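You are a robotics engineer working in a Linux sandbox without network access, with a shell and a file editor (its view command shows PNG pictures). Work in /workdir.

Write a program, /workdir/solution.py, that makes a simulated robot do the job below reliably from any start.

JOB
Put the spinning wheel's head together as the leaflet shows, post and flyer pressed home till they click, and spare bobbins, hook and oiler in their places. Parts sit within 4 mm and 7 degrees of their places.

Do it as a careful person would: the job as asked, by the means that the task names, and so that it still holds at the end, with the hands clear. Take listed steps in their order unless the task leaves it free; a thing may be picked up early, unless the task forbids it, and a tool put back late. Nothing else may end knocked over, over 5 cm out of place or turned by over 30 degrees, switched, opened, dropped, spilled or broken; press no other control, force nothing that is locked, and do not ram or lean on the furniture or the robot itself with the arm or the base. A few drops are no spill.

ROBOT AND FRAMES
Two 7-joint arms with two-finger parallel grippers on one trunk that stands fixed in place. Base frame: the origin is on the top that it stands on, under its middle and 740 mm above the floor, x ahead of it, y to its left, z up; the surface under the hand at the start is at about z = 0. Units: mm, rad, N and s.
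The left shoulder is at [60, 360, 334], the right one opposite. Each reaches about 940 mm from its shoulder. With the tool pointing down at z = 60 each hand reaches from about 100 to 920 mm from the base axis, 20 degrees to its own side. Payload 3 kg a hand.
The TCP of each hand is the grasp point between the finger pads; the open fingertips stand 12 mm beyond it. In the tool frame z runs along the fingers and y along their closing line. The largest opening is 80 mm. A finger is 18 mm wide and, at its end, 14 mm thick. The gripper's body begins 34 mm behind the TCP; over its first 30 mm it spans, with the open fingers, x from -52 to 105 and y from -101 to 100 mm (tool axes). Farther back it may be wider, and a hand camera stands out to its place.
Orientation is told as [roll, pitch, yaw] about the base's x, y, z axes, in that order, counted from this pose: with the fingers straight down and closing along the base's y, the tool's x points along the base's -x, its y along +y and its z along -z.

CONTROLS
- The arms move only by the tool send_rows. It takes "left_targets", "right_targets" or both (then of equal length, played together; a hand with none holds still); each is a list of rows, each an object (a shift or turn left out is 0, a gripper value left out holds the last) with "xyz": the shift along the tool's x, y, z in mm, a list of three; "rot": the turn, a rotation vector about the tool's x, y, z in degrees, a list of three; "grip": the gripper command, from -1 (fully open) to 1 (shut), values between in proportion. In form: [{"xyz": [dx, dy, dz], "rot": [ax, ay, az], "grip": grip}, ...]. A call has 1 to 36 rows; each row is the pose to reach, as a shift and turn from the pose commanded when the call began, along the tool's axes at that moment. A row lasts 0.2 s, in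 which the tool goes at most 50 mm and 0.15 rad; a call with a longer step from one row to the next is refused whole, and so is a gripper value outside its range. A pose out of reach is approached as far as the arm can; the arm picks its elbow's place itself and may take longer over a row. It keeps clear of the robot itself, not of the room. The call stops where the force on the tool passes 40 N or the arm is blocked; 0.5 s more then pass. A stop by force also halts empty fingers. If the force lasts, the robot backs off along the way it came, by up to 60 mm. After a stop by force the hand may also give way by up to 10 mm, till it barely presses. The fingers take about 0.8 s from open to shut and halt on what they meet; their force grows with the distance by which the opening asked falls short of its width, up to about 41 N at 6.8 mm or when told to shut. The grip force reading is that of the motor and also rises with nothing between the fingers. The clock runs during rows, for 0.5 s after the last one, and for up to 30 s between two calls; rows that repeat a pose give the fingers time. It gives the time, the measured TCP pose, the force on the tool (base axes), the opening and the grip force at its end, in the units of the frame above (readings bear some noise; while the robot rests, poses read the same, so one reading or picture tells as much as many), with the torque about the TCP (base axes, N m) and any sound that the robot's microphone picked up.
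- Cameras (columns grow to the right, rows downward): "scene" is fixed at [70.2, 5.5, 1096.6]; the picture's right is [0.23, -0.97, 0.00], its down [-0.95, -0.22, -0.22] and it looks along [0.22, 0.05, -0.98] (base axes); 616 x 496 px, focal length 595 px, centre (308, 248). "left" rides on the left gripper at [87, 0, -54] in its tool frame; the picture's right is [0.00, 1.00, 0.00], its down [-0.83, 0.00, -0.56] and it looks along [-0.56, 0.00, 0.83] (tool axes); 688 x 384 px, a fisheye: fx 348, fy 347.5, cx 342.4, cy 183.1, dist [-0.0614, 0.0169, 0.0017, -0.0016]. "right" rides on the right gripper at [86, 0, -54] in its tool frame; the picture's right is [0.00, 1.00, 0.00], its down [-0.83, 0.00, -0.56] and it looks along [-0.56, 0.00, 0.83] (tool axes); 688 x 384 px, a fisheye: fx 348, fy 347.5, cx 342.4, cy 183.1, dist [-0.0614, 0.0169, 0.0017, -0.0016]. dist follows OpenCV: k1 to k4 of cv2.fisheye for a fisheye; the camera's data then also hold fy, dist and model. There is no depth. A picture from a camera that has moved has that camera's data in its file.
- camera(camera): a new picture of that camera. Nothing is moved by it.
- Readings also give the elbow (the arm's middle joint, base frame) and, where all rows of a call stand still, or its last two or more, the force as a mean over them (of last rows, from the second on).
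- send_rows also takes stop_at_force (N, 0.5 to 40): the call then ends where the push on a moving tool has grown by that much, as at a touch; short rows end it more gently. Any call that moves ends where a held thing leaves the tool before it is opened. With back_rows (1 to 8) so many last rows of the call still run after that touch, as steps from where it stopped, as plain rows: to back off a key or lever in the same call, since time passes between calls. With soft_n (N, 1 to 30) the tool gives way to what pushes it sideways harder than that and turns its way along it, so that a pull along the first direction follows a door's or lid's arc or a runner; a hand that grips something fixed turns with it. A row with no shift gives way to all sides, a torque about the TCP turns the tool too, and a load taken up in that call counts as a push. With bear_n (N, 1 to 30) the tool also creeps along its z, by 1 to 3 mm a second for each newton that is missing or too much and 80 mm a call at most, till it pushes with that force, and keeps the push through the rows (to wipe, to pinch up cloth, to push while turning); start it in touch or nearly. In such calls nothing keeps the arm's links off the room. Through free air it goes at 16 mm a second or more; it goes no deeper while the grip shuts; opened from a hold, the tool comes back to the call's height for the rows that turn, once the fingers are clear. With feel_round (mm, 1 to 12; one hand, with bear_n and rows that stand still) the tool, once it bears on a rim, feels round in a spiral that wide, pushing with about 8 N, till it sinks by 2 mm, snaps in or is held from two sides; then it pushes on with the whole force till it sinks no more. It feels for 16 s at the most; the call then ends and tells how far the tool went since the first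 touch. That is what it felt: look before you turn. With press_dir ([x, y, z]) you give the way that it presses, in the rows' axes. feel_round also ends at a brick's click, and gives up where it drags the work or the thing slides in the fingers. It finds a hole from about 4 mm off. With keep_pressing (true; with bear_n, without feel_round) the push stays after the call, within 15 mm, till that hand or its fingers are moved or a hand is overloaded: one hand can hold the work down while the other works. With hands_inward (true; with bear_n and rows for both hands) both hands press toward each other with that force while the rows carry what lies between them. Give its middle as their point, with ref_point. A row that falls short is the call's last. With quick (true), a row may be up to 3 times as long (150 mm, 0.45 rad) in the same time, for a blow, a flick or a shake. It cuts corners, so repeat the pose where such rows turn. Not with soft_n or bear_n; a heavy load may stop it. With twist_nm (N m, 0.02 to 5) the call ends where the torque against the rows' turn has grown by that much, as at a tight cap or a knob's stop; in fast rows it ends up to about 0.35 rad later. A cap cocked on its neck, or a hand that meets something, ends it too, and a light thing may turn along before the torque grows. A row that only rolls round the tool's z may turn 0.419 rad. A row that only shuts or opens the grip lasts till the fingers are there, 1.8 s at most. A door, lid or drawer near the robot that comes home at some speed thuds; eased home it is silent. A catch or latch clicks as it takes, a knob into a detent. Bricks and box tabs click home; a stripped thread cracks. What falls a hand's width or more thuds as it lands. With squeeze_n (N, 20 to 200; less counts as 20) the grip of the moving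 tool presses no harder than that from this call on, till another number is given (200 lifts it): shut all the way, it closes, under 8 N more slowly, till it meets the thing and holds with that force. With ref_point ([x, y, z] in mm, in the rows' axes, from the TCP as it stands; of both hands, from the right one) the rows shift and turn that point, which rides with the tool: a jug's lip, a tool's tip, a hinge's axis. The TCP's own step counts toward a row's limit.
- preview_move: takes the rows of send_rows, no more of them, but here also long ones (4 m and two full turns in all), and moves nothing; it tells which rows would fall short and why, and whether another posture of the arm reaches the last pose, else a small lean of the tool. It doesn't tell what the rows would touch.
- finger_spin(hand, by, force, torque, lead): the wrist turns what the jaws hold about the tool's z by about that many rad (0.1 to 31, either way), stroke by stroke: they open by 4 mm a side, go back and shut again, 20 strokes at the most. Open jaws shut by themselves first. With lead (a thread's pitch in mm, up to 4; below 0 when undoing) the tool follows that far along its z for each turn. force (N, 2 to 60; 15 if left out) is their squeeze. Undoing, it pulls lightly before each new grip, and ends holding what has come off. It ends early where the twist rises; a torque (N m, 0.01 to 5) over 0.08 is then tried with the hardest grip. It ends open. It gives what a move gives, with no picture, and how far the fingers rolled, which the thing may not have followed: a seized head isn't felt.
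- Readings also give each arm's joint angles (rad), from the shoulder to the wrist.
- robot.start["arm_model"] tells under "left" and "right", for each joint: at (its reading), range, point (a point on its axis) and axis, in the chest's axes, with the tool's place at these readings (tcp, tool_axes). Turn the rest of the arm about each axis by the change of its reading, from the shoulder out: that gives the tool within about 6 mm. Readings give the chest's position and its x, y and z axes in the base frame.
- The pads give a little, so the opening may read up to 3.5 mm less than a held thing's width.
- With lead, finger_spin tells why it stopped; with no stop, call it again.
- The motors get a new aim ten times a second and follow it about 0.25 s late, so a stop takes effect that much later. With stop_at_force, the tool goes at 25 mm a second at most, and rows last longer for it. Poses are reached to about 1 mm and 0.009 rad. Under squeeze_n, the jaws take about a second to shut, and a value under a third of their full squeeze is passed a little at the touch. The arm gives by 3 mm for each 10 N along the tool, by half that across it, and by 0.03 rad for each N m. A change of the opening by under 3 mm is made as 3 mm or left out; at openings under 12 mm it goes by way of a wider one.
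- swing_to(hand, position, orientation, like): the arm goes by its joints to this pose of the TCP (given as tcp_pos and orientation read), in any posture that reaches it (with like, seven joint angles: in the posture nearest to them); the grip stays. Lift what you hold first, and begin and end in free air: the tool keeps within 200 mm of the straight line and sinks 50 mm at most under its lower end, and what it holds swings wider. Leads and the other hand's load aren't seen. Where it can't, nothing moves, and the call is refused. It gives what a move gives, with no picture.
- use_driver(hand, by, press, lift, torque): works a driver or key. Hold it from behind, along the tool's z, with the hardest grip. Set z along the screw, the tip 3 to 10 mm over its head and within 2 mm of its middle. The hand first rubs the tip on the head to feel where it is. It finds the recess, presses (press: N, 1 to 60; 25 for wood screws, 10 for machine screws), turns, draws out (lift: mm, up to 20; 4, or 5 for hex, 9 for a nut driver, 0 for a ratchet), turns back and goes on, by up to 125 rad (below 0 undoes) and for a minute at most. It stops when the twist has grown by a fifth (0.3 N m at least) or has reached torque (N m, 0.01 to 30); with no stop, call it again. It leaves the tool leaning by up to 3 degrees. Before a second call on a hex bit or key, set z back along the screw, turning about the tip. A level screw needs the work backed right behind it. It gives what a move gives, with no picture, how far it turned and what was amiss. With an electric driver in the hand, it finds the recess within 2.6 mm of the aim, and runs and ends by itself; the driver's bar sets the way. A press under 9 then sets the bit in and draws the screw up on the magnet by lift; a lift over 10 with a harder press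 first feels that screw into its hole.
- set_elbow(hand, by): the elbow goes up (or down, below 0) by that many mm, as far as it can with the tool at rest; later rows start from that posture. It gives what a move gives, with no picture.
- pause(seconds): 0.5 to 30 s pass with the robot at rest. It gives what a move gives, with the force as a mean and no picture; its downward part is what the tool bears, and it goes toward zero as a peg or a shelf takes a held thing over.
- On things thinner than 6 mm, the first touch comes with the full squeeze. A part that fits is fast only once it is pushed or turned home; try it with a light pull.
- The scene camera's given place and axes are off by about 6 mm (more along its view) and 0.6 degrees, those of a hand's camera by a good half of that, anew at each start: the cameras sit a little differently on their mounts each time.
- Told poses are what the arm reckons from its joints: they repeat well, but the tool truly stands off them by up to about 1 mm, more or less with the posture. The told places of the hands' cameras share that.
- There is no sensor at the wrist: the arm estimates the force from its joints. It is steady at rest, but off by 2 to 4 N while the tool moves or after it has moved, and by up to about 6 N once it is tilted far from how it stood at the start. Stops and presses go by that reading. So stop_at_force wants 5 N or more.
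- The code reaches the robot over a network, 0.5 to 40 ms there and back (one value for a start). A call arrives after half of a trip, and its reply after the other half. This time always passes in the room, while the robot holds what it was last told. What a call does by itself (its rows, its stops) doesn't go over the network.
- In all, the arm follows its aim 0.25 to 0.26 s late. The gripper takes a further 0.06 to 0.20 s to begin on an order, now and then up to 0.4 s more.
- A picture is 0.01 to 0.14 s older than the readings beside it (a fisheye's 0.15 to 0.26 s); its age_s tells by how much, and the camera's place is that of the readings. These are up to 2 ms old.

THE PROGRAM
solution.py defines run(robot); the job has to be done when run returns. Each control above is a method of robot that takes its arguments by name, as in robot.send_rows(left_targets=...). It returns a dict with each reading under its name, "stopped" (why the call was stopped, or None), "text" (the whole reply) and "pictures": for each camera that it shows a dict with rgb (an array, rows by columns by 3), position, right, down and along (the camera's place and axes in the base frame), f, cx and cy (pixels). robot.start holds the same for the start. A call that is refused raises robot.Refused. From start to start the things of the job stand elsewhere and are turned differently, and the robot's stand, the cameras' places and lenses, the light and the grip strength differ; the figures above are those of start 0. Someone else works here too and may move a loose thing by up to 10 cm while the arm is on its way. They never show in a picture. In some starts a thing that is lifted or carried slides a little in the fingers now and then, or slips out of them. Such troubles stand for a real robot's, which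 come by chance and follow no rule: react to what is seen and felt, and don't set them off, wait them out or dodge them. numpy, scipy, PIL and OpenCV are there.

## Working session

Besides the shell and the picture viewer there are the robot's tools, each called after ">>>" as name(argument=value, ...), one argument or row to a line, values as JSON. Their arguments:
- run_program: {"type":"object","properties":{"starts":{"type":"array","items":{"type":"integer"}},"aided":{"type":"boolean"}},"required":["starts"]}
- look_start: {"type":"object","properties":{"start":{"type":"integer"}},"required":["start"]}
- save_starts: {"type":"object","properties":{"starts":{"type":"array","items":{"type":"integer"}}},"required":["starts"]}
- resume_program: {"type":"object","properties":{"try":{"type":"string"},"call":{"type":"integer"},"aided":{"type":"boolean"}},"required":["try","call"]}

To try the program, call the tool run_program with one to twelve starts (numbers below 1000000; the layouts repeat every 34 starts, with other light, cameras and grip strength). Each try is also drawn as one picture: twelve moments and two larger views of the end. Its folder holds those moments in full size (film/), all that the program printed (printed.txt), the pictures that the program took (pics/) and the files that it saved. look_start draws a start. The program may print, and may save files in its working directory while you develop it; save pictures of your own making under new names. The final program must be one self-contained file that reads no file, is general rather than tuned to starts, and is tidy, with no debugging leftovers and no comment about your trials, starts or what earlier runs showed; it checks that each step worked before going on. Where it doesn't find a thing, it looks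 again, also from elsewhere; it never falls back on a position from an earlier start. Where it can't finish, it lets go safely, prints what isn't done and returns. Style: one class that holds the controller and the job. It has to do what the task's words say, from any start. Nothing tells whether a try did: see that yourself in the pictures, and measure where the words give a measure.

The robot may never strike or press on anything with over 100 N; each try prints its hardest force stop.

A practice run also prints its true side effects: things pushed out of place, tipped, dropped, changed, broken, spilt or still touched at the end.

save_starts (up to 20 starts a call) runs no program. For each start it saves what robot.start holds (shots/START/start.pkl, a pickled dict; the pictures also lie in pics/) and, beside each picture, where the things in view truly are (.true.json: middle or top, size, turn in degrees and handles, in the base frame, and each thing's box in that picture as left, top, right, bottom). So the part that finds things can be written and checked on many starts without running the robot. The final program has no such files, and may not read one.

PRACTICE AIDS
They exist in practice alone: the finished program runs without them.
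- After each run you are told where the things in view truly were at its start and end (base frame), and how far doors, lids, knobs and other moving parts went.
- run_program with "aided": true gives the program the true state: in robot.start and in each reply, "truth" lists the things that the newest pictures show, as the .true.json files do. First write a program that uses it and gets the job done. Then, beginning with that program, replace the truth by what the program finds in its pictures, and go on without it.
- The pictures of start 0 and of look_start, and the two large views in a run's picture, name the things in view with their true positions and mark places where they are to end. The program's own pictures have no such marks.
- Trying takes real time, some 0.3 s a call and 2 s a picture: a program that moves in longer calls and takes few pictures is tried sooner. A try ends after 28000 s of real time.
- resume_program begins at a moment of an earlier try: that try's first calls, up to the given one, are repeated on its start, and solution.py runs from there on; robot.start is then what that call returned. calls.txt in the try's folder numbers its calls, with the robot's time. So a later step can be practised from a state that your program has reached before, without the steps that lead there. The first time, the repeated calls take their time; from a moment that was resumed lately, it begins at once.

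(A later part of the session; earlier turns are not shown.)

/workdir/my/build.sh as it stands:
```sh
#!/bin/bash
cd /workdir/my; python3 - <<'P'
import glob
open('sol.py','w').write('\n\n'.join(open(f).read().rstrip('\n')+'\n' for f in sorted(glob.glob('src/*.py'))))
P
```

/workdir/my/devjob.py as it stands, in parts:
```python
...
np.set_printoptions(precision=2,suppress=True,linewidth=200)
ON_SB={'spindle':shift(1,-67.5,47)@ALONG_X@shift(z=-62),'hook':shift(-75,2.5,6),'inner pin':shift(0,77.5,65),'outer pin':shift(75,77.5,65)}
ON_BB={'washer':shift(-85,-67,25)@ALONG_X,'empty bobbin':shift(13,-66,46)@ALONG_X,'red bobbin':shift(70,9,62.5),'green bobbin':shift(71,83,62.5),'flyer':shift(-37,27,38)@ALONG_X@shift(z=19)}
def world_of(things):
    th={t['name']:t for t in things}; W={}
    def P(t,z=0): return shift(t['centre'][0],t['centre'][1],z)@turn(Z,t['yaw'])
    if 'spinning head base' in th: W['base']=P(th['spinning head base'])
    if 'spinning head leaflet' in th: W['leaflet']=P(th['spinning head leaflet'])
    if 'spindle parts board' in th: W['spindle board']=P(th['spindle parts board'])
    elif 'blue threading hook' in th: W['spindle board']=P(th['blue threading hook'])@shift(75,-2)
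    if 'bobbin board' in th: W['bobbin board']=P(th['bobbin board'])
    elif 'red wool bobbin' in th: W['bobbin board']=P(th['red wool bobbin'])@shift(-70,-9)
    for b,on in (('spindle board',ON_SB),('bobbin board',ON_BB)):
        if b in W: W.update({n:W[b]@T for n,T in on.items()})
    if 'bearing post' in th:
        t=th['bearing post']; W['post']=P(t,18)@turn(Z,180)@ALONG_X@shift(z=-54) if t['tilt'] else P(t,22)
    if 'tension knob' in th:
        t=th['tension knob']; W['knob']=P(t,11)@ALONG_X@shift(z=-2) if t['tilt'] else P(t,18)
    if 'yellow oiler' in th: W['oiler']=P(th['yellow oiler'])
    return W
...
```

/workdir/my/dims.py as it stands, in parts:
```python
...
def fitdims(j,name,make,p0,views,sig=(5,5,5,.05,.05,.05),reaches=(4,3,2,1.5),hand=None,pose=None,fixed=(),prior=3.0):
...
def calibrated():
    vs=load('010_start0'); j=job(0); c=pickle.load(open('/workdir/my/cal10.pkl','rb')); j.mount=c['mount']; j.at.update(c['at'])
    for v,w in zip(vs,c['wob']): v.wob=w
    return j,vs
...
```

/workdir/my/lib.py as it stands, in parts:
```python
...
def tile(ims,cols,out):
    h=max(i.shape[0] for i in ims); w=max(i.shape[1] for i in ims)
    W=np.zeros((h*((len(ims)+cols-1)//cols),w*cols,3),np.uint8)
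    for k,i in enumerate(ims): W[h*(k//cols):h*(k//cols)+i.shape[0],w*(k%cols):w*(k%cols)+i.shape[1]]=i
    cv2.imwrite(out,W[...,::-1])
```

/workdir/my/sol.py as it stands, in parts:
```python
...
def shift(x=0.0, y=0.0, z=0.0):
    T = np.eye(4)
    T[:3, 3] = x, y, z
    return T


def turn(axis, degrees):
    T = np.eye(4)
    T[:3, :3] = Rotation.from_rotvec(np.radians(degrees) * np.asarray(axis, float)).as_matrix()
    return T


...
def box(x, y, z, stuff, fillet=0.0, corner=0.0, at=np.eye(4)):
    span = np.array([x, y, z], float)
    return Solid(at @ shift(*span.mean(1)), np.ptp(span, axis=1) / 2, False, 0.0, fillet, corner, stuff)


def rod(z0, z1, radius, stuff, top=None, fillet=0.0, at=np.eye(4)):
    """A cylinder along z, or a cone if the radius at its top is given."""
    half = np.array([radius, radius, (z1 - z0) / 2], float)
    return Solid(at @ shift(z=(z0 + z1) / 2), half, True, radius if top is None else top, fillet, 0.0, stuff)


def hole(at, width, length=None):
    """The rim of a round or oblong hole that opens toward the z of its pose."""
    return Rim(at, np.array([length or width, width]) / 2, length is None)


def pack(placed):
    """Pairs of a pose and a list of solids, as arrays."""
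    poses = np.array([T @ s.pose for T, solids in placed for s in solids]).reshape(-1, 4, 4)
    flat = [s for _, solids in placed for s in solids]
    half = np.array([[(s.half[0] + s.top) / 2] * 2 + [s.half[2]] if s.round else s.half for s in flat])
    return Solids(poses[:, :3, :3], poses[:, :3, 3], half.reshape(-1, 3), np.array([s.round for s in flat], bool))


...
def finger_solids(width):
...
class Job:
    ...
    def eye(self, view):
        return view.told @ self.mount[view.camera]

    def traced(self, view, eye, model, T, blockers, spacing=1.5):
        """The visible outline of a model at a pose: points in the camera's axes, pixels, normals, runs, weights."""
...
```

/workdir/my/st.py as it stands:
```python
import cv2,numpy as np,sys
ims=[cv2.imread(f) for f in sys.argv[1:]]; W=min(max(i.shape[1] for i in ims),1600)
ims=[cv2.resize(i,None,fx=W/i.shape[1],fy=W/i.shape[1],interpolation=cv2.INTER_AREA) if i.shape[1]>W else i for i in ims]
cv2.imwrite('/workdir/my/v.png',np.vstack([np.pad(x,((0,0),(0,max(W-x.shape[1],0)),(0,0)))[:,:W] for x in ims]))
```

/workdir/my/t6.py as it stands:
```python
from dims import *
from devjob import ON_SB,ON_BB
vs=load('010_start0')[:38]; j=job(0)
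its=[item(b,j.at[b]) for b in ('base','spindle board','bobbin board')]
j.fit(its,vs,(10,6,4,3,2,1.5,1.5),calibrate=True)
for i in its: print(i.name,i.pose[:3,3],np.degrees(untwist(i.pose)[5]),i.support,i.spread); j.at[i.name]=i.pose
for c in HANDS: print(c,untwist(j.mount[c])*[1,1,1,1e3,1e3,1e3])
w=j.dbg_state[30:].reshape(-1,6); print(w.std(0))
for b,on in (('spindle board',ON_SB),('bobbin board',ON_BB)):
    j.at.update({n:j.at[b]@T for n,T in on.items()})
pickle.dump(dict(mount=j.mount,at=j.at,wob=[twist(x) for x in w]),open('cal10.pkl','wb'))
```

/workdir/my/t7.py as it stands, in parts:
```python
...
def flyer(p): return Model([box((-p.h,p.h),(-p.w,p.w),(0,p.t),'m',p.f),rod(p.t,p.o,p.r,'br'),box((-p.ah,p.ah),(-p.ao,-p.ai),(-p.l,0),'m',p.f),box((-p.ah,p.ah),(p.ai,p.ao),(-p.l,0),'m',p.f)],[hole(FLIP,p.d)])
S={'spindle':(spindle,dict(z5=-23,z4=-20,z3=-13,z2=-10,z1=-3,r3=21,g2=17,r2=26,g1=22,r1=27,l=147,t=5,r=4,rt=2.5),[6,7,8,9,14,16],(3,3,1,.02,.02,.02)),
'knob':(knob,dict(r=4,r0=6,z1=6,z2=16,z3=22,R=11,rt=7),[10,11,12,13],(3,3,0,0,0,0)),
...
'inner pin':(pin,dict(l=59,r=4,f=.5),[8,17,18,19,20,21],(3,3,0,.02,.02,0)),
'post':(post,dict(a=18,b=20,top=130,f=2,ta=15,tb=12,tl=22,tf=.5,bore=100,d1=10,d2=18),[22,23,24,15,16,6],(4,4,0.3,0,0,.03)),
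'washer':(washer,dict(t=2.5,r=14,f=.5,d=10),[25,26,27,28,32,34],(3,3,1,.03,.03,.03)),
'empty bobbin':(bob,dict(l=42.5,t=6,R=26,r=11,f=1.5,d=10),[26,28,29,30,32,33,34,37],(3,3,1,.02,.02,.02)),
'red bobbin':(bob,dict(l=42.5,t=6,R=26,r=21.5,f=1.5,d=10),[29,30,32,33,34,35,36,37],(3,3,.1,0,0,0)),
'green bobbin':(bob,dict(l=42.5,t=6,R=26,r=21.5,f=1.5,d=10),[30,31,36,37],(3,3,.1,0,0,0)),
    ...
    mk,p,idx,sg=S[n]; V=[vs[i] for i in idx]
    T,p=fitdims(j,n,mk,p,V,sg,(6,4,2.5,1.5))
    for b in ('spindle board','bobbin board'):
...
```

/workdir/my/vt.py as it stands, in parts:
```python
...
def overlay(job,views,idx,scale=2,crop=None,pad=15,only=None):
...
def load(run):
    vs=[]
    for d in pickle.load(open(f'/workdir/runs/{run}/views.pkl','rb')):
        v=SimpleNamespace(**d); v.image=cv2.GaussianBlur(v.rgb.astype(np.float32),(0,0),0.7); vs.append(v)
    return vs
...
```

View /workdir/my/v.png

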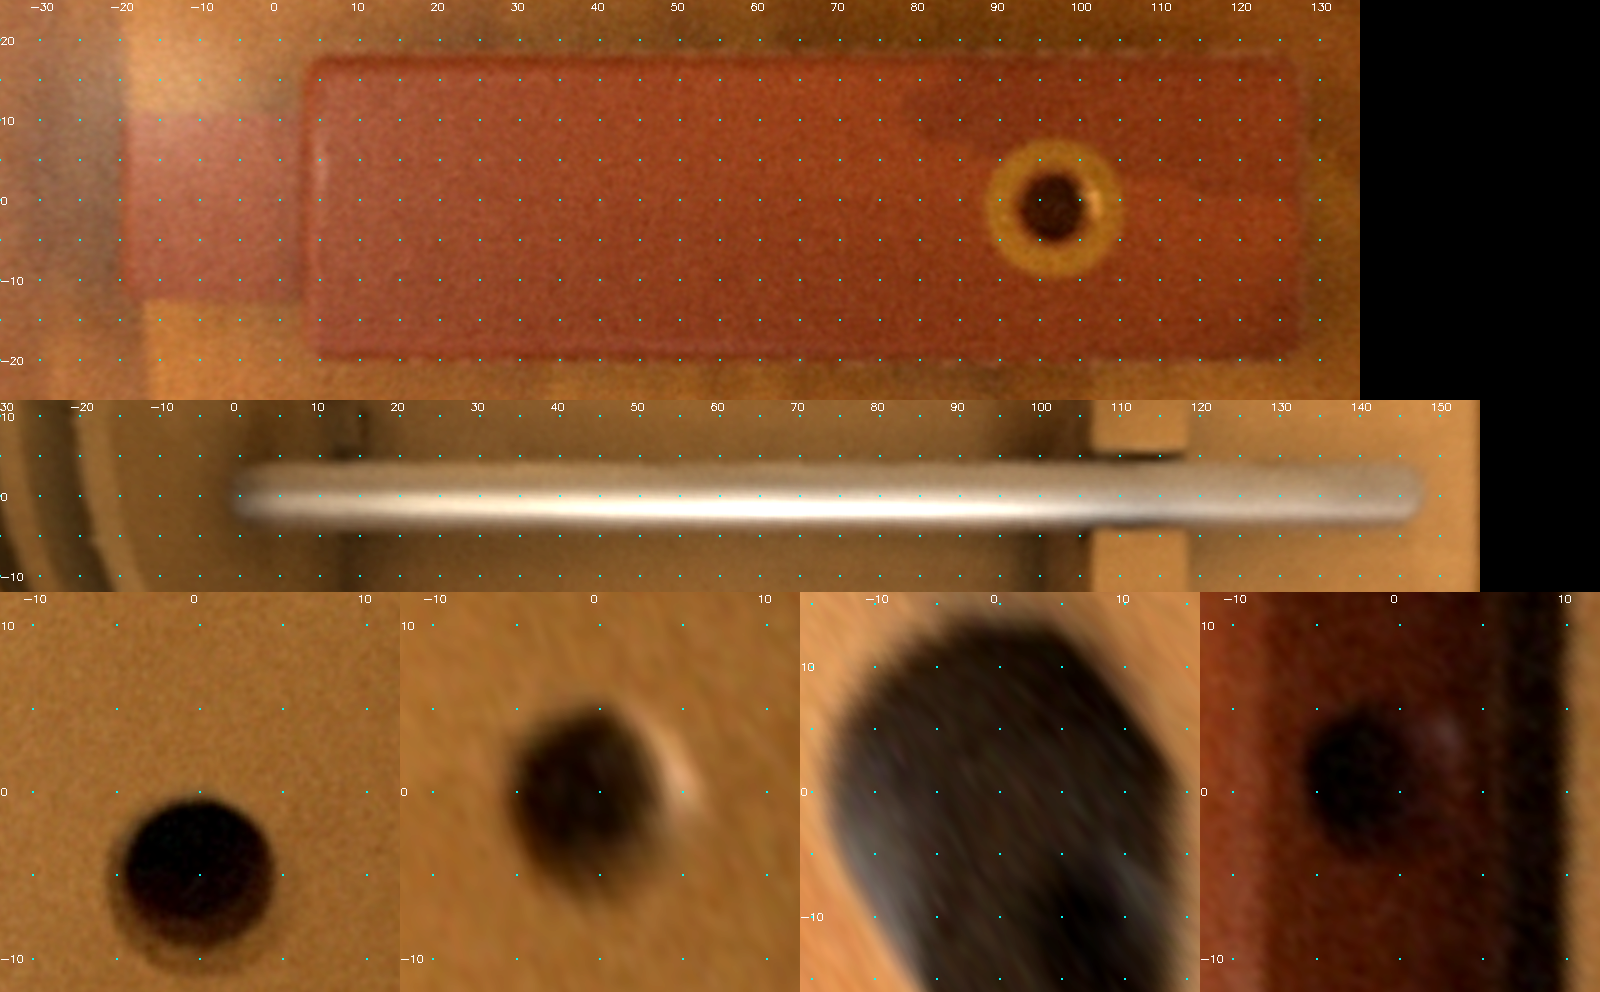

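```bash
cd /workdir/my; python3 - <<'E'
import json
for n in (0,9):
    for t in json.load(open(f'/workdir/shots/{n}/pics/000_scene.true.json'))['things']:
        if n==0 or 'post' in t['name']: print({k:v for k,v in t.items() if k!='box'})
E
sed -i "s/shift(70,9,62.5)/shift(70,3,62.5)/; s/shift(71,83,62.5)/shift(70,78,62.5)/; s/shift(13,-66,46)/shift(12.5,-65.5,45.7)/; s/ALONG_X@shift(z=-54)/ALONG_X@shift(z=-50.5)/; s/ALONG_X@shift(z=-62)/ALONG_X@shift(z=-61.3)/" devjob.py
python3 t6.py > /dev/null
python3 - <<'E'
s=open('/workdir/my/t7.py').read()
s=s.replace("dict(a=18,b=20,top=130,f=2,ta=15,tb=12,tl=22,tf=.5,bore=100,d1=10,d2=18)","dict(a=18,b=19.5,top=125,f=2,ta=15,tb=12,tl=24,tf=.5,bore=94,d1=9,d2=17)")
s=s.replace("l=42.5,t=6,R=26,r=21.5,f=1.5,d=10","l=42.5,t=7,R=25.5,r=21.5,f=2,d=9").replace("l=42.5,t=6,R=26,r=11,f=1.5,d=10","l=42.5,t=7,R=25.5,r=10.5,f=2,d=9")
s=s.replace("z5=-23,z4=-20,z3=-13,z2=-10,z1=-3,r3=21,g2=17,r2=26,g1=22,r1=27,l=147,t=5,r=4,rt=2.5","z5=-24,z4=-21,z3=-13,z2=-10,z1=-3,r3=21,g2=16,r2=26,g1=19,r1=27,l=147,t=2,r=4,rt=2.5")
s=s.replace("(6,4,2.5,1.5))","(3,2.5,2,1.5),prior=1.0)")
open('/workdir/my/t7.py','w').write(s)
E
(python3 t7.py "spindle,post,green bobbin" > o1.txt &  python3 t7.py "empty bobbin,red bobbin" > o2.txt; wait); cat o1.txt o2.txt; python3 st.py o_spindle.png o_flyer.png
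```

```text
{'name': 'spinning head base', 'centre': [284.0, 15.0, 15.0], 'size': [290.0, 160.0, 30.0], 'yaw': -171.0, 'tilt': 0, 'foot_top_z': [0.0, 30.0]}
{'name': 'whorl spindle', 'centre': [248.0, 305.0, 47.0], 'size': [54.0, 54.0, 170.0], 'yaw': -10.0, 'tilt': 90, 'foot_top_z': [20.0, 74.0]}
{'name': 'leather washer', 'centre': [244.0, -182.0, 25.0], 'size': [28.0, 28.0, 5.0], 'yaw': -177.0, 'tilt': 90, 'foot_top_z': [10.0, 40.0]}
{'name': 'empty bobbin', 'centre': [250.0, -279.0, 46.0], 'size': [52.0, 52.0, 85.0], 'yaw': -177.0, 'tilt': 90, 'foot_top_z': [18.0, 74.0]}
{'name': 'tension knob', 'centre': [107.0, 211.0, 20.0], 'size': [22.0, 22.0, 40.0], 'yaw': 160.0, 'tilt': 0, 'foot_top_z': [0.0, 40.0]}
{'name': 'blue threading hook', 'centre': [315.0, 383.0, 61.0], 'size': [14.0, 14.0, 109.0], 'yaw': -88.0, 'tilt': 0, 'foot_top_z': [6.0, 115.0]}
{'name': 'yellow oiler', 'centre': [429.0, 174.0, 40.0], 'size': [24.0, 24.0, 80.0], 'yaw': -45.0, 'tilt': 0, 'foot_top_z': [0.0, 80.0]}
{'name': 'steel bobbin pin', 'centre': [396.0, 236.0, 65.0], 'size': [8.0, 8.0, 118.0], 'yaw': -88.0, 'tilt': 0, 'foot_top_z': [6.0, 124.0]}
{'name': 'red wool bobbin', 'centre': [320.0, -333.0, 63.0], 'size': [52.0, 52.0, 85.0], 'yaw': -87.0, 'tilt': 0, 'foot_top_z': [20.0, 105.0]}
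{'name': 'steel bobbin pin', 'centre': [393.0, 311.0, 65.0], 'size': [8.0, 8.0, 118.0], 'yaw': -88.0, 'tilt': 0, 'foot_top_z': [6.0, 124.0]}
{'name': 'green wool bobbin', 'centre': [395.0, -330.0, 63.0], 'size': [52.0, 52.0, 85.0], 'yaw': -87.0, 'tilt': 0, 'foot_top_z': [20.0, 105.0]}
{'name': 'bearing post', 'centre': [304.0, 533.0, 18.0], 'size': [36.0, 40.0, 152.0], 'yaw': 176.0, 'tilt': 90, 'foot_top_z': [0.0, 36.0]}
{'name': 'wooden flyer', 'centre': [340.0, -225.0, 38.0], 'size': [18.0, 95.0, 120.0], 'yaw': 90.0, 'tilt': 90, 'foot_top_z': [29.0, 47.0]}
{'name': 'spinning head leaflet', 'centre': [618.0, 8.0, 133.0], 'size': [420.0, 193.0, 265.0], 'yaw': -89.0, 'tilt': 0, 'foot_top_z': [0.0, 265.0]}
{'name': 'bobbin board', 'centre': [315.0, -263.0, 18.0], 'size': [220.0, 215.0, 36.0], 'yaw': -87.0, 'tilt': 0, 'foot_top_z': [0.0, 36.0]}
{'name': 'spindle parts board', 'centre': [316.0, 308.0, 25.0], 'size': [220.0, 215.0, 50.0], 'yaw': -88.0, 'tilt': 0, 'foot_top_z': [0.0, 50.0]}
{'name': 'bearing post', 'centre': [537.0, 142.0, 76.0], 'size': [36.0, 40.0, 152.0], 'yaw': -64.0, 'tilt': 0, 'foot_top_z': [0.0, 152.0]}
spindle d pose [ 0.18 -0.09  0.2  -0.01  0.    0.  ] {'z5': '-23.90±0.11', 'z4': '-20.60±0.12', 'z3': '-12.15±0.11', 'z2': '-9.93±0.15', 'z1': '-2.97±0.10', 'r3': '20.98±0.10', 'g2': '15.10±0.27', 'r2': '26.60±0.10', 'g1': '19.07±0.28', 'r1': '26.99±0.07', 'l': '146.18±0.41', 't': '1.94±0.47', 'r': '3.50±0.03', 'rt': '1.80±0.44'}
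   on spindle board [-60.2  -67.33  47.2 ] [1.   0.   0.01]
post d pose [-1.58 -0.75  0.13 -0.   -0.   -0.  ] {'a': '17.54±0.14', 'b': '21.15±0.18', 'top': '126.78±0.38', 'f': '5.28±0.45', 'ta': '15.23±0.25', 'tb': '12.25±0.22', 'tl': '22.11±0.21', 'tf': '1.29±0.63', 'bore': '94.84±0.17', 'd1': '8.52±0.27', 'd2': '17.30±0.21'}
green bobbin d pose [-0.23 -0.13 -0.12 -0.   -0.    0.  ] {'l': '42.49±0.16', 't': '6.90±0.25', 'R': '25.52±0.18', 'r': '21.35±0.06', 'f': '1.18±0.48', 'd': '10.17±0.49'}
   on bobbin board [70.11 77.76 62.38] [-0. -0.  1.]
empty bobbin d pose [ 0.06 -0.01 -0.01 -0.    0.   -0.  ] {'l': '42.84±0.07', 't': '7.32±0.12', 'R': '24.66±0.09', 'r': '10.24±0.04', 'f': '0.59±0.26', 'd': '10.74±0.34'}
   on bobbin board [ 12.52 -65.44  45.69] [ 1. -0.  0.]
red bobbin d pose [-0.32 -0.08 -0.11 -0.   -0.   -0.  ] {'l': '43.09±0.16', 't': '7.84±0.26', 'R': '26.13±0.07', 'r': '21.39±0.04', 'f': '3.35±0.30', 'd': '9.82±0.24'}
   on bobbin board [70.07  2.68 62.39] [-0. -0.  1.]
```

View /workdir/my/v.png

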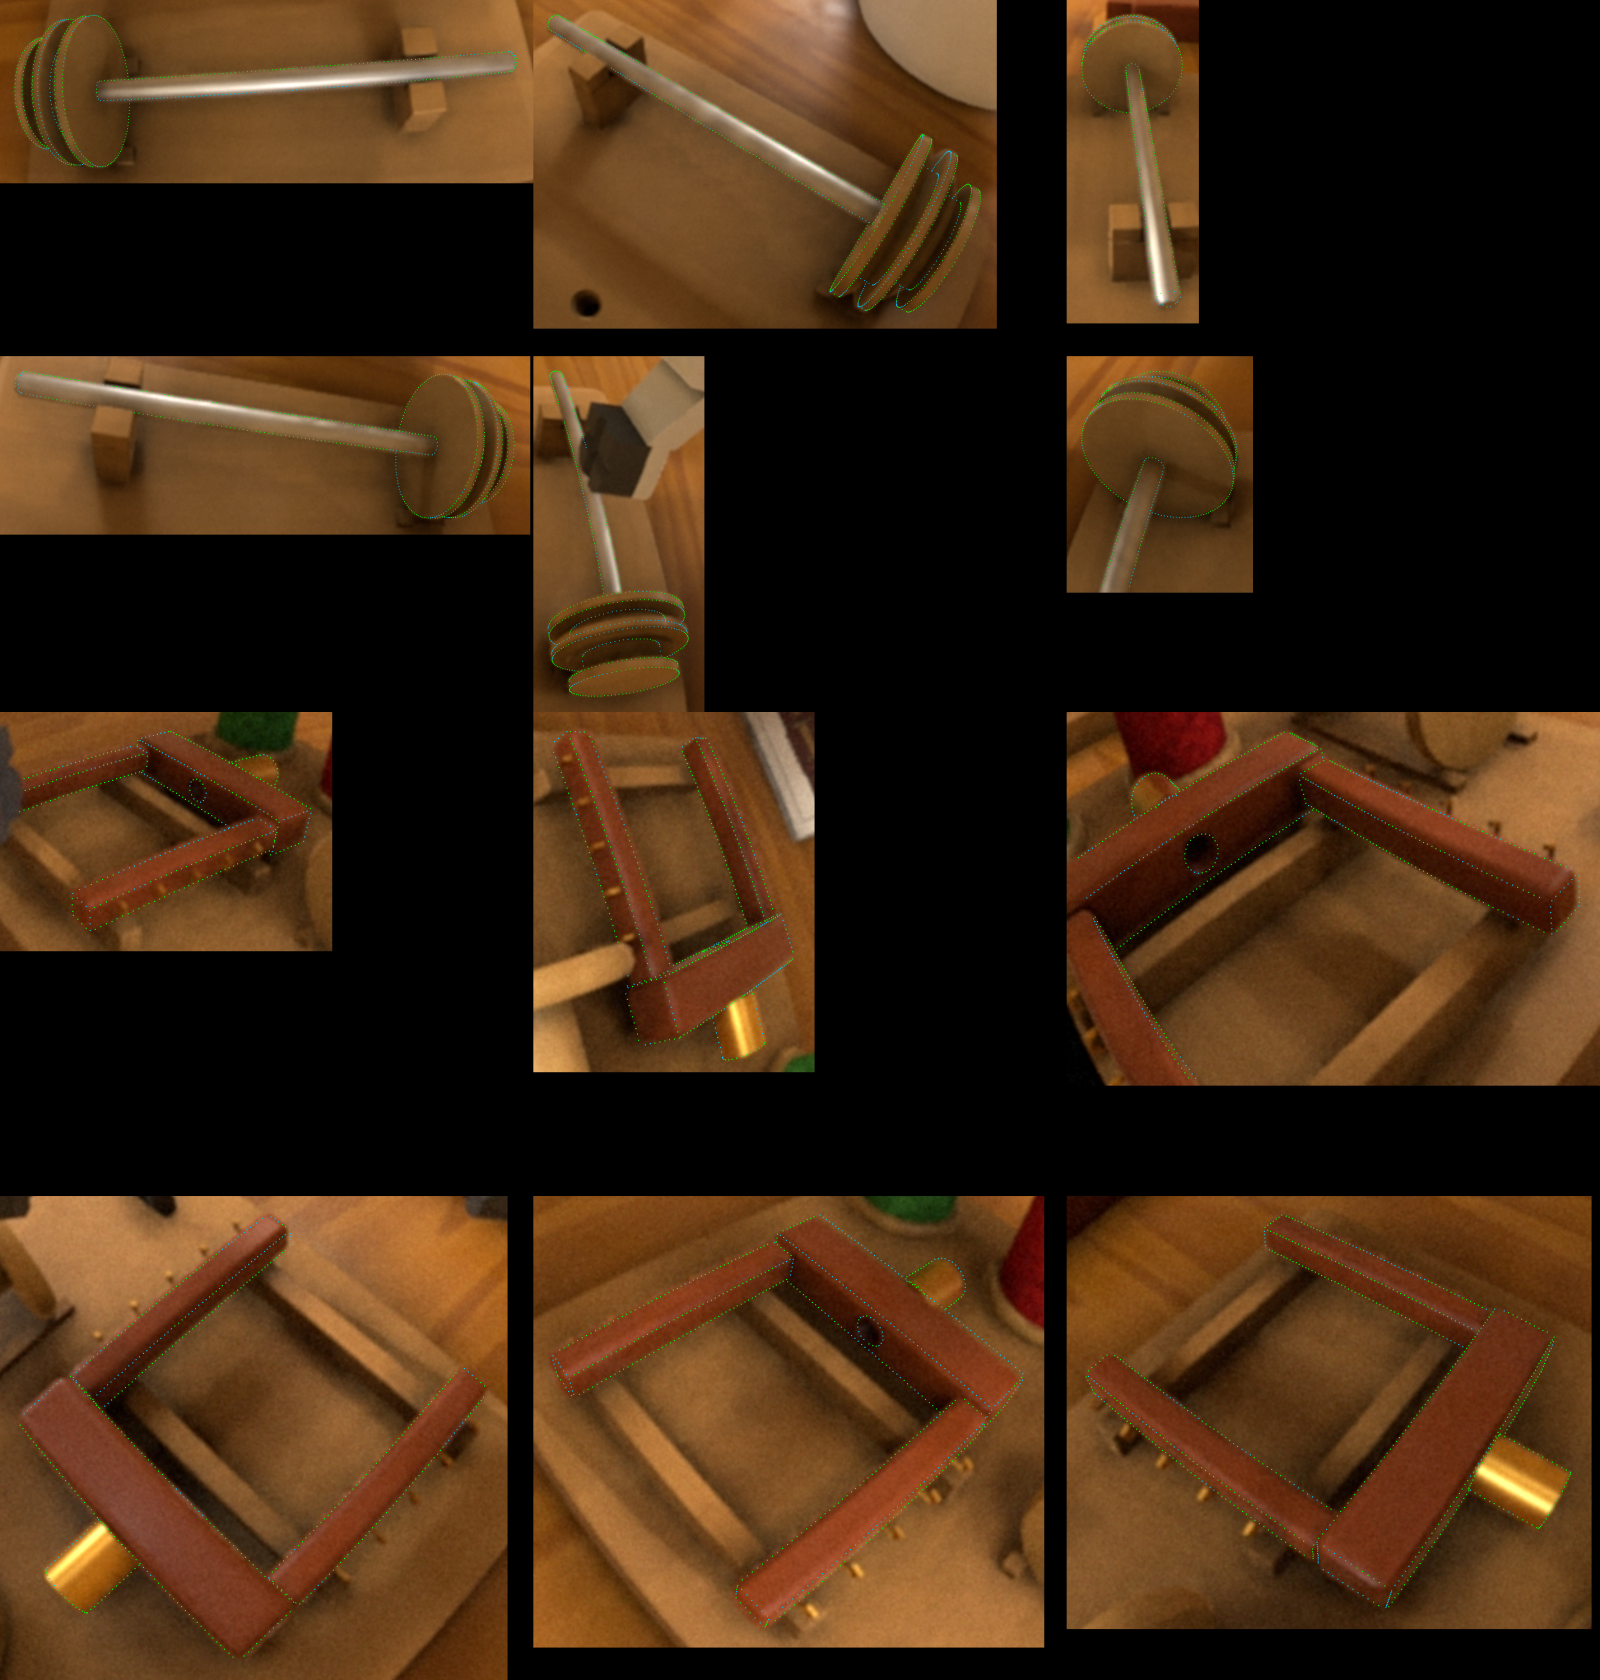

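```bash
cd /workdir/my; cat > src/2_models.py <<'E'
# ---------------------------------------------------------------- the things

Model = namedtuple('Model', 'solids rims')
ALONG_X = turn(Y, 90)
FLIP = turn(X, 180)
BASE_TOP, BOARD_TOP = 30.0, 20.0
MORTISE, OILER_HOLE, HOOK_HOLE = (-60, -40), (-115, 45), (-60, 45)
PIN_HOLES = (25, 45), (105, 45)
POST_TOP, BORE, TENON = 126.0, 95.0, 24.0
SHAFT = 146.0


def bobbin(stuff, radius):
    return Model([rod(-42.5, -35.3, 25.7, 'beech', fillet=2), rod(-35.3, 35.3, radius, stuff),
                  rod(35.3, 42.5, 25.7, 'beech', fillet=2)],
                 [hole(shift(z=42.5), 9.6), hole(FLIP @ shift(z=42.5), 9.6)])


def slab(length, width, height, stuff, fillet, corner):
    return box((-length / 2, length / 2), (-width / 2, width / 2), (0, height), stuff, fillet, corner)


PIN = Model([rod(-59, 58.5, 4, 'steel', fillet=0.5)], [])
MODELS = {
    'base': Model([slab(290, 160, BASE_TOP, 'mahogany', 4, 20)],
                  [hole(shift(*MORTISE, BASE_TOP), 24.3, 30.4), hole(shift(*OILER_HOLE, BASE_TOP), 25.8),
                   hole(shift(*HOOK_HOLE, BASE_TOP), 15.8)] + [hole(shift(*p, BASE_TOP), 9.4) for p in PIN_HOLES]),
    'spindle board': Model([slab(220, 215, BOARD_TOP, 'beech', 1.7, 8), box((45, 57), (-82.5, -52.5), (20, 49), 'beech')],
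                           [hole(shift(-75, 77.5, BOARD_TOP), 26.2), hole(shift(0, 2.5, BOARD_TOP), 9.6),
                            hole(shift(75, 2.5, BOARD_TOP), 24.4, 30.6)]),
    'bobbin board': Model([slab(220, 215, BOARD_TOP, 'beech', 1.7, 8)], []),
    'post': Model([box((-18, 18), (-20, 20), (0, POST_TOP), 'mahogany', 3),
                   box((-15, 15), (-12, 12), (-TENON, 0), 'mahogany', 1)],
                  [hole(turn(Z, a) @ shift(18, 0, BORE) @ ALONG_X, d) for a in (0, 180) for d in (8.8, 17.2)]
                  + [hole(shift(z=POST_TOP), 9)]),
    'spindle': Model([rod(-24, -20.8, 21, 'beech'), rod(-20.8, -12.3, 15.2, 'beech'), rod(-12.3, -9.8, 26.8, 'beech'),
                      rod(-9.8, -3, 19, 'beech'), rod(-3, 0, 27, 'beech'), rod(0, SHAFT, 3.6, 'steel', fillet=1.5)], []),
    'washer': Model([rod(-2.5, 2.5, 14, 'black', fillet=0.5)], [hole(shift(z=2.5), 10), hole(FLIP @ shift(z=2.5), 10)]),
    'empty bobbin': bobbin('beech', 10.3),
    'red bobbin': bobbin('red', 21.4),
    'green bobbin': bobbin('green', 21.4),
    'flyer': Model([box((-8.5, 8.5), (-43.5, 43.5), (0, 20), 'mahogany', 2), rod(20, 40, 8, 'brass'),
                    box((-5, 5), (-43.5, -33), (-80, 0), 'mahogany', 2), box((-5, 5), (33, 43.5), (-80, 0), 'mahogany', 2)],
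                   [hole(FLIP, 9.5)]),
    'knob': Model([rod(-18, 0, 3.8, 'beech'), rod(0, 5, 6.7, 'beech', top=11), rod(5, 16.6, 11, 'beech'),
                   rod(16.6, 22, 11, 'beech', top=7)], []),
    'inner pin': PIN,
    'outer pin': PIN,
    'hook': Model([rod(0, 54, 7, 'blue', fillet=1), rod(54, 108, 0.8, 'steel')], []),
    'oiler': Model([rod(0, 50, 12, 'yellow', fillet=1), rod(50, 56, 12, 'yellow', top=6), rod(56, 63, 6, 'red'),
                    rod(63, 80, 6, 'red', top=1.6)], []),
    'leaflet': Model([box((-210, 210), (0, 297), (-3, 0), 'paper', at=shift(y=-96.5) @ turn(X, 63.2)),
                      box((-210, 210), (-60, 96), (0, 60), 'paper')], []),
}
E
./build.sh; sed -i "s/shift(-37,27,38)@ALONG_X@shift(z=19)/shift(-16.8,27.3,38)@ALONG_X/; s/shift(-85,-67,25)/shift(-85,-66.7,25)/; s/shift(70,3,62.5)/shift(70,2.6,62.5)/; s/shift(70,78,62.5)/shift(70,77.6,62.5)/;s/P(t,22)/P(t,24)/" devjob.py; python3 t6.py >/dev/null
cat > t8.py <<'E'
from dims import *
j,vs=calibrated(); vs=load('010_start0')
def post(p): return Model([box((-p.a,p.a),(-p.b,p.b),(0,p.top),'m',p.f),box((-p.ta,p.ta),(-p.tb,p.tb),(-p.tl,0),'m',p.tf)],[hole(turn(Z,a)@shift(p.a,0,p.bore)@ALONG_X,d) for a in (0,180) for d in (p.d1,p.d2)])
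j2,v2=calibrated()
fitdims(j,'post',post,dict(a=18,b=20,top=126,f=3,ta=15,tb=12,tl=23,tf=1,bore=95,d1=8.8,d2=17.2),[v2[i] for i in [22,23,24,15,16,6]],(4,4,0,0,0,.03),(3,2,1.5),fixed=['a','b','ta','tb'],prior=1)
ims=[]
for i in (39,41,44,47):
    v=vs[i]; w=v.holds[v.camera][0]; print(w)
    l=j.traced(v,j.eye(v),Model(finger_solids(w),[]),v.tools[v.camera],pack([]))
    j.dbg=[(i,0,l,np.zeros(len(l.run)),np.ones(len(l.run)),None)]
    ims.append(overlay(j,vs,[i],scale=3)[0][:420,300:1764])
tile(ims,1,'v.png')
E
python3 t8.py
```

```text
post d pose [-1.52 -0.79 -0.    0.    0.   -0.  ] {'top': '126.97±0.22', 'f': '4.34±0.14', 'tl': '22.12±0.20', 'tf': '0.65±0.30', 'bore': '94.68±0.18', 'd1': '8.53±0.27', 'd2': '17.34±0.19'}
39.9
0.0
39.9
79.8
```

View /workdir/my/v.png

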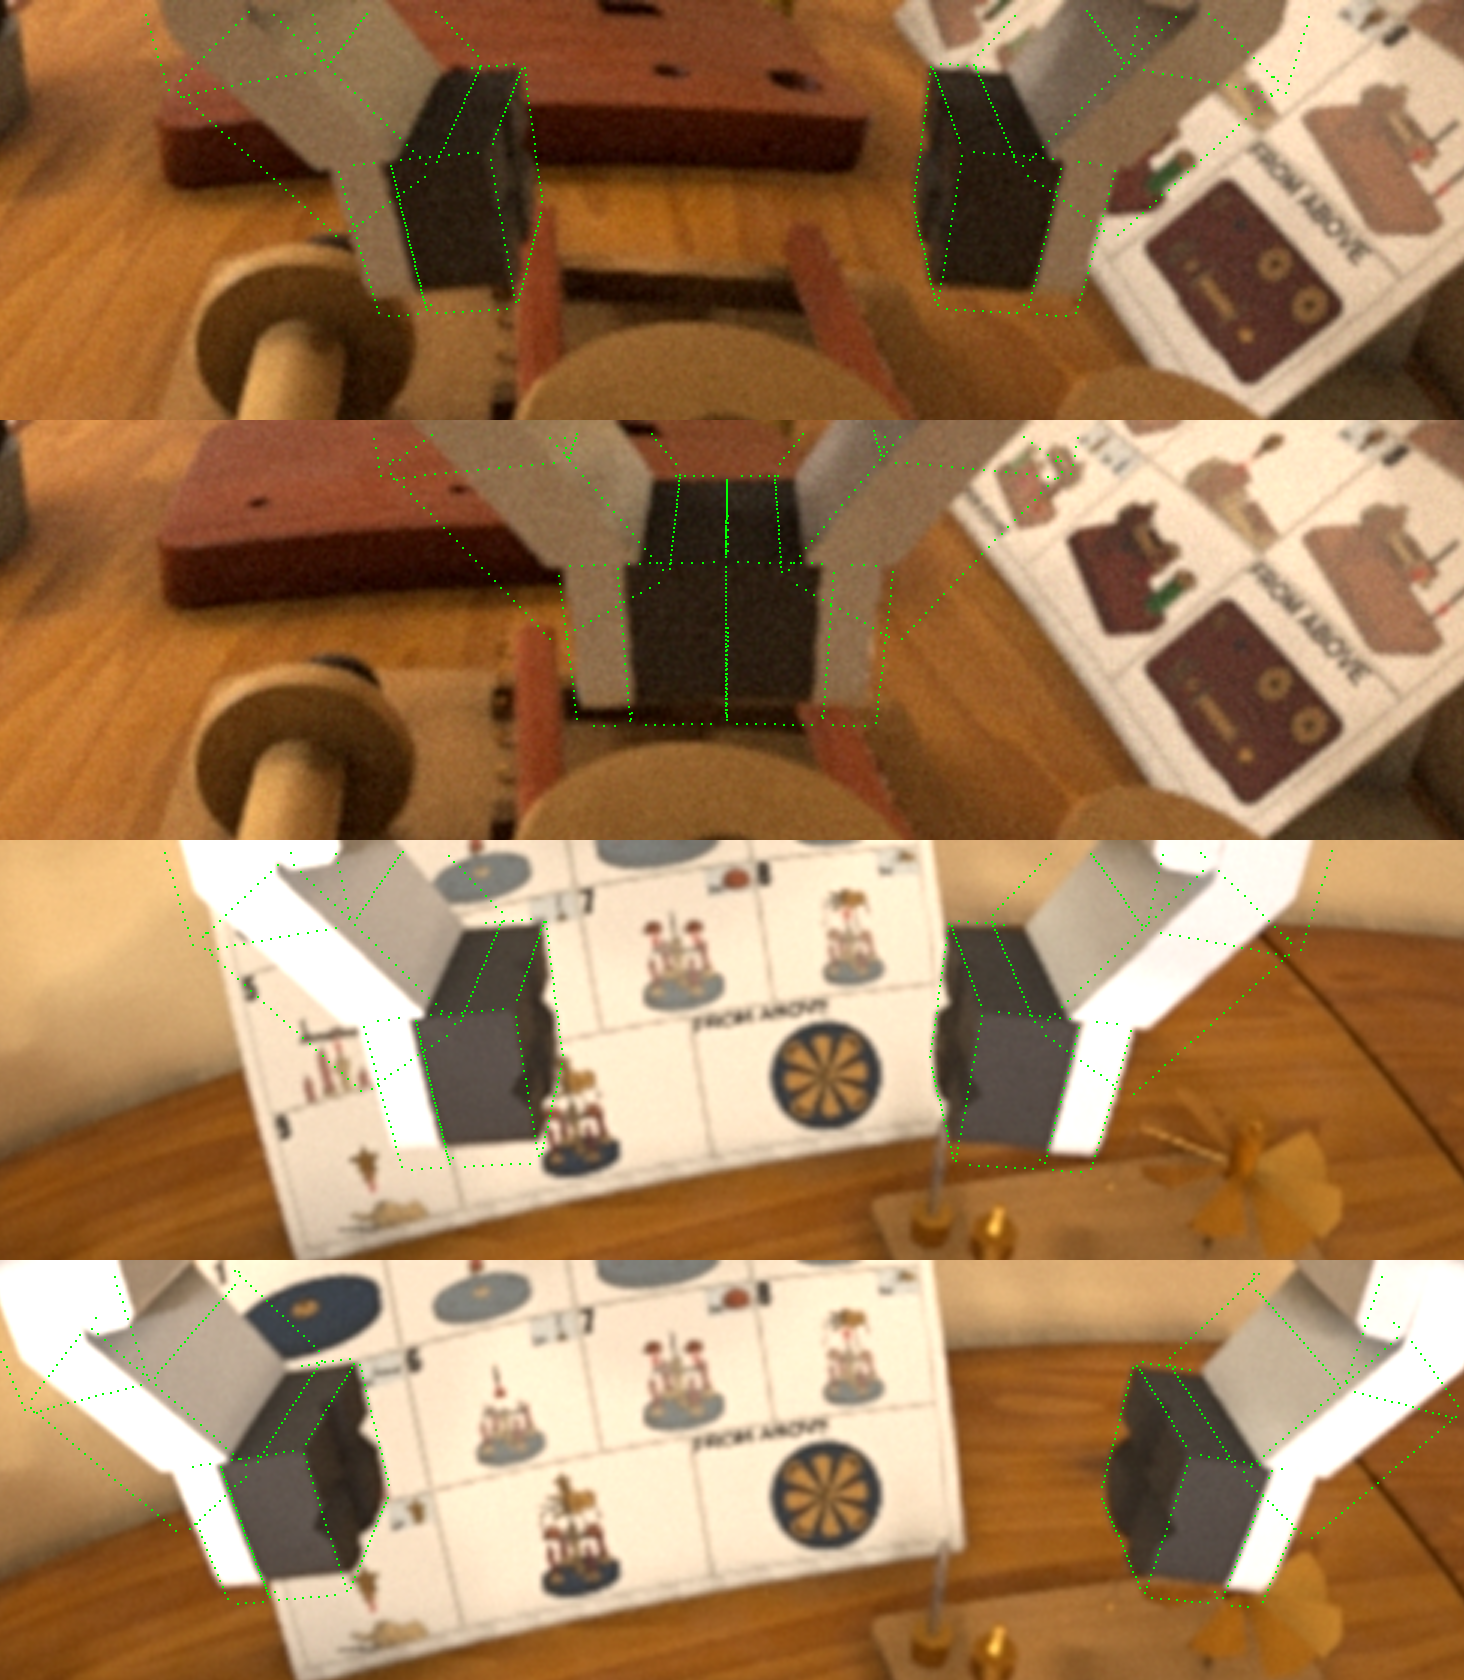

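```bash
cd /workdir/my; cat > t8.py <<'E'
from dims import *
j,vs=calibrated(); vs=load('010_start0')
j.at['fingers']=np.eye(4)
def fing(p,v):
    w=v.holds[v.camera][0]; out=[]
    for side in (np.eye(4),turn(Z,180)):
        at=side@shift(y=w/2)
        out+=[box((-p.a,p.a),(p.y0,p.y1),(p.z0,p.z1),'k',at=at),box((-p.a,p.a),(p.y1,p.y2),(p.z0,p.z1),'w',at=at)]
    return Model(out,[])
def bl(v,without=()):
    w=v.holds[v.camera][0]; out=[]
    for side in (np.eye(4),turn(Z,180)):
        out+=[box((-10,10),(8,30),(-20,-5.5),'w',at=side@shift(y=w/2))]
    return pack([(v.tools[v.camera],out)])
j.blockers=bl
for idx in ([38,39,40,41,42,0,18,22,26],[43,44,45,46,47,3,6,10,16]):
    V=[vs[i] for i in idx]
    fitdims(j,'fingers',fing,dict(a=8.8,y0=0,y1=8.3,y2=13.3,z0=-6,z1=10.5),V,(0,1,0,0,0,0),(3,2,1.5),hand=True,pose=np.eye(4),prior=1)
    fitdims(j,'fingers',fing,dict(a=8.8,y0=0,y1=8.3,y2=13.3,z0=-6,z1=10.5),V,(2,2,0,0,0,0),(3,2,1.5),hand=True,pose=np.eye(4),prior=1)
tile([im[:420,300:1764] for im in overlay(j,V,[1,3],scale=3)],1,'v.png')
E
python3 t8.py
```

```text
fingers d pose [-0.    0.28 -0.    0.   -0.   -0.  ] {'a': '8.12±0.07', 'y0': '-0.09±0.03', 'y1': '8.22±0.04', 'y2': '14.96±0.06', 'z0': '-5.90±0.04', 'z1': '10.28±0.07'}
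fingers d pose [ 0.02  0.28 -0.    0.   -0.   -0.  ] {'a': '8.22±0.07', 'y0': '-0.05±0.05', 'y1': '8.23±0.05', 'y2': '14.88±0.09', 'z0': '-5.87±0.06', 'z1': '10.24±0.12'}
fingers d pose [ 0.    0.11 -0.   -0.   -0.    0.  ] {'a': '8.43±0.07', 'y0': '0.02±0.03', 'y1': '8.27±0.04', 'y2': '14.68±0.06', 'z0': '-5.62±0.04', 'z1': '10.00±0.08'}
fingers d pose [ 1.11  0.12  0.   -0.    0.    0.  ] {'a': '9.25±0.06', 'y0': '-0.14±0.06', 'y1': '8.21±0.06', 'y2': '13.42±0.10', 'z0': '-5.73±0.07', 'z1': '10.26±0.17'}
```

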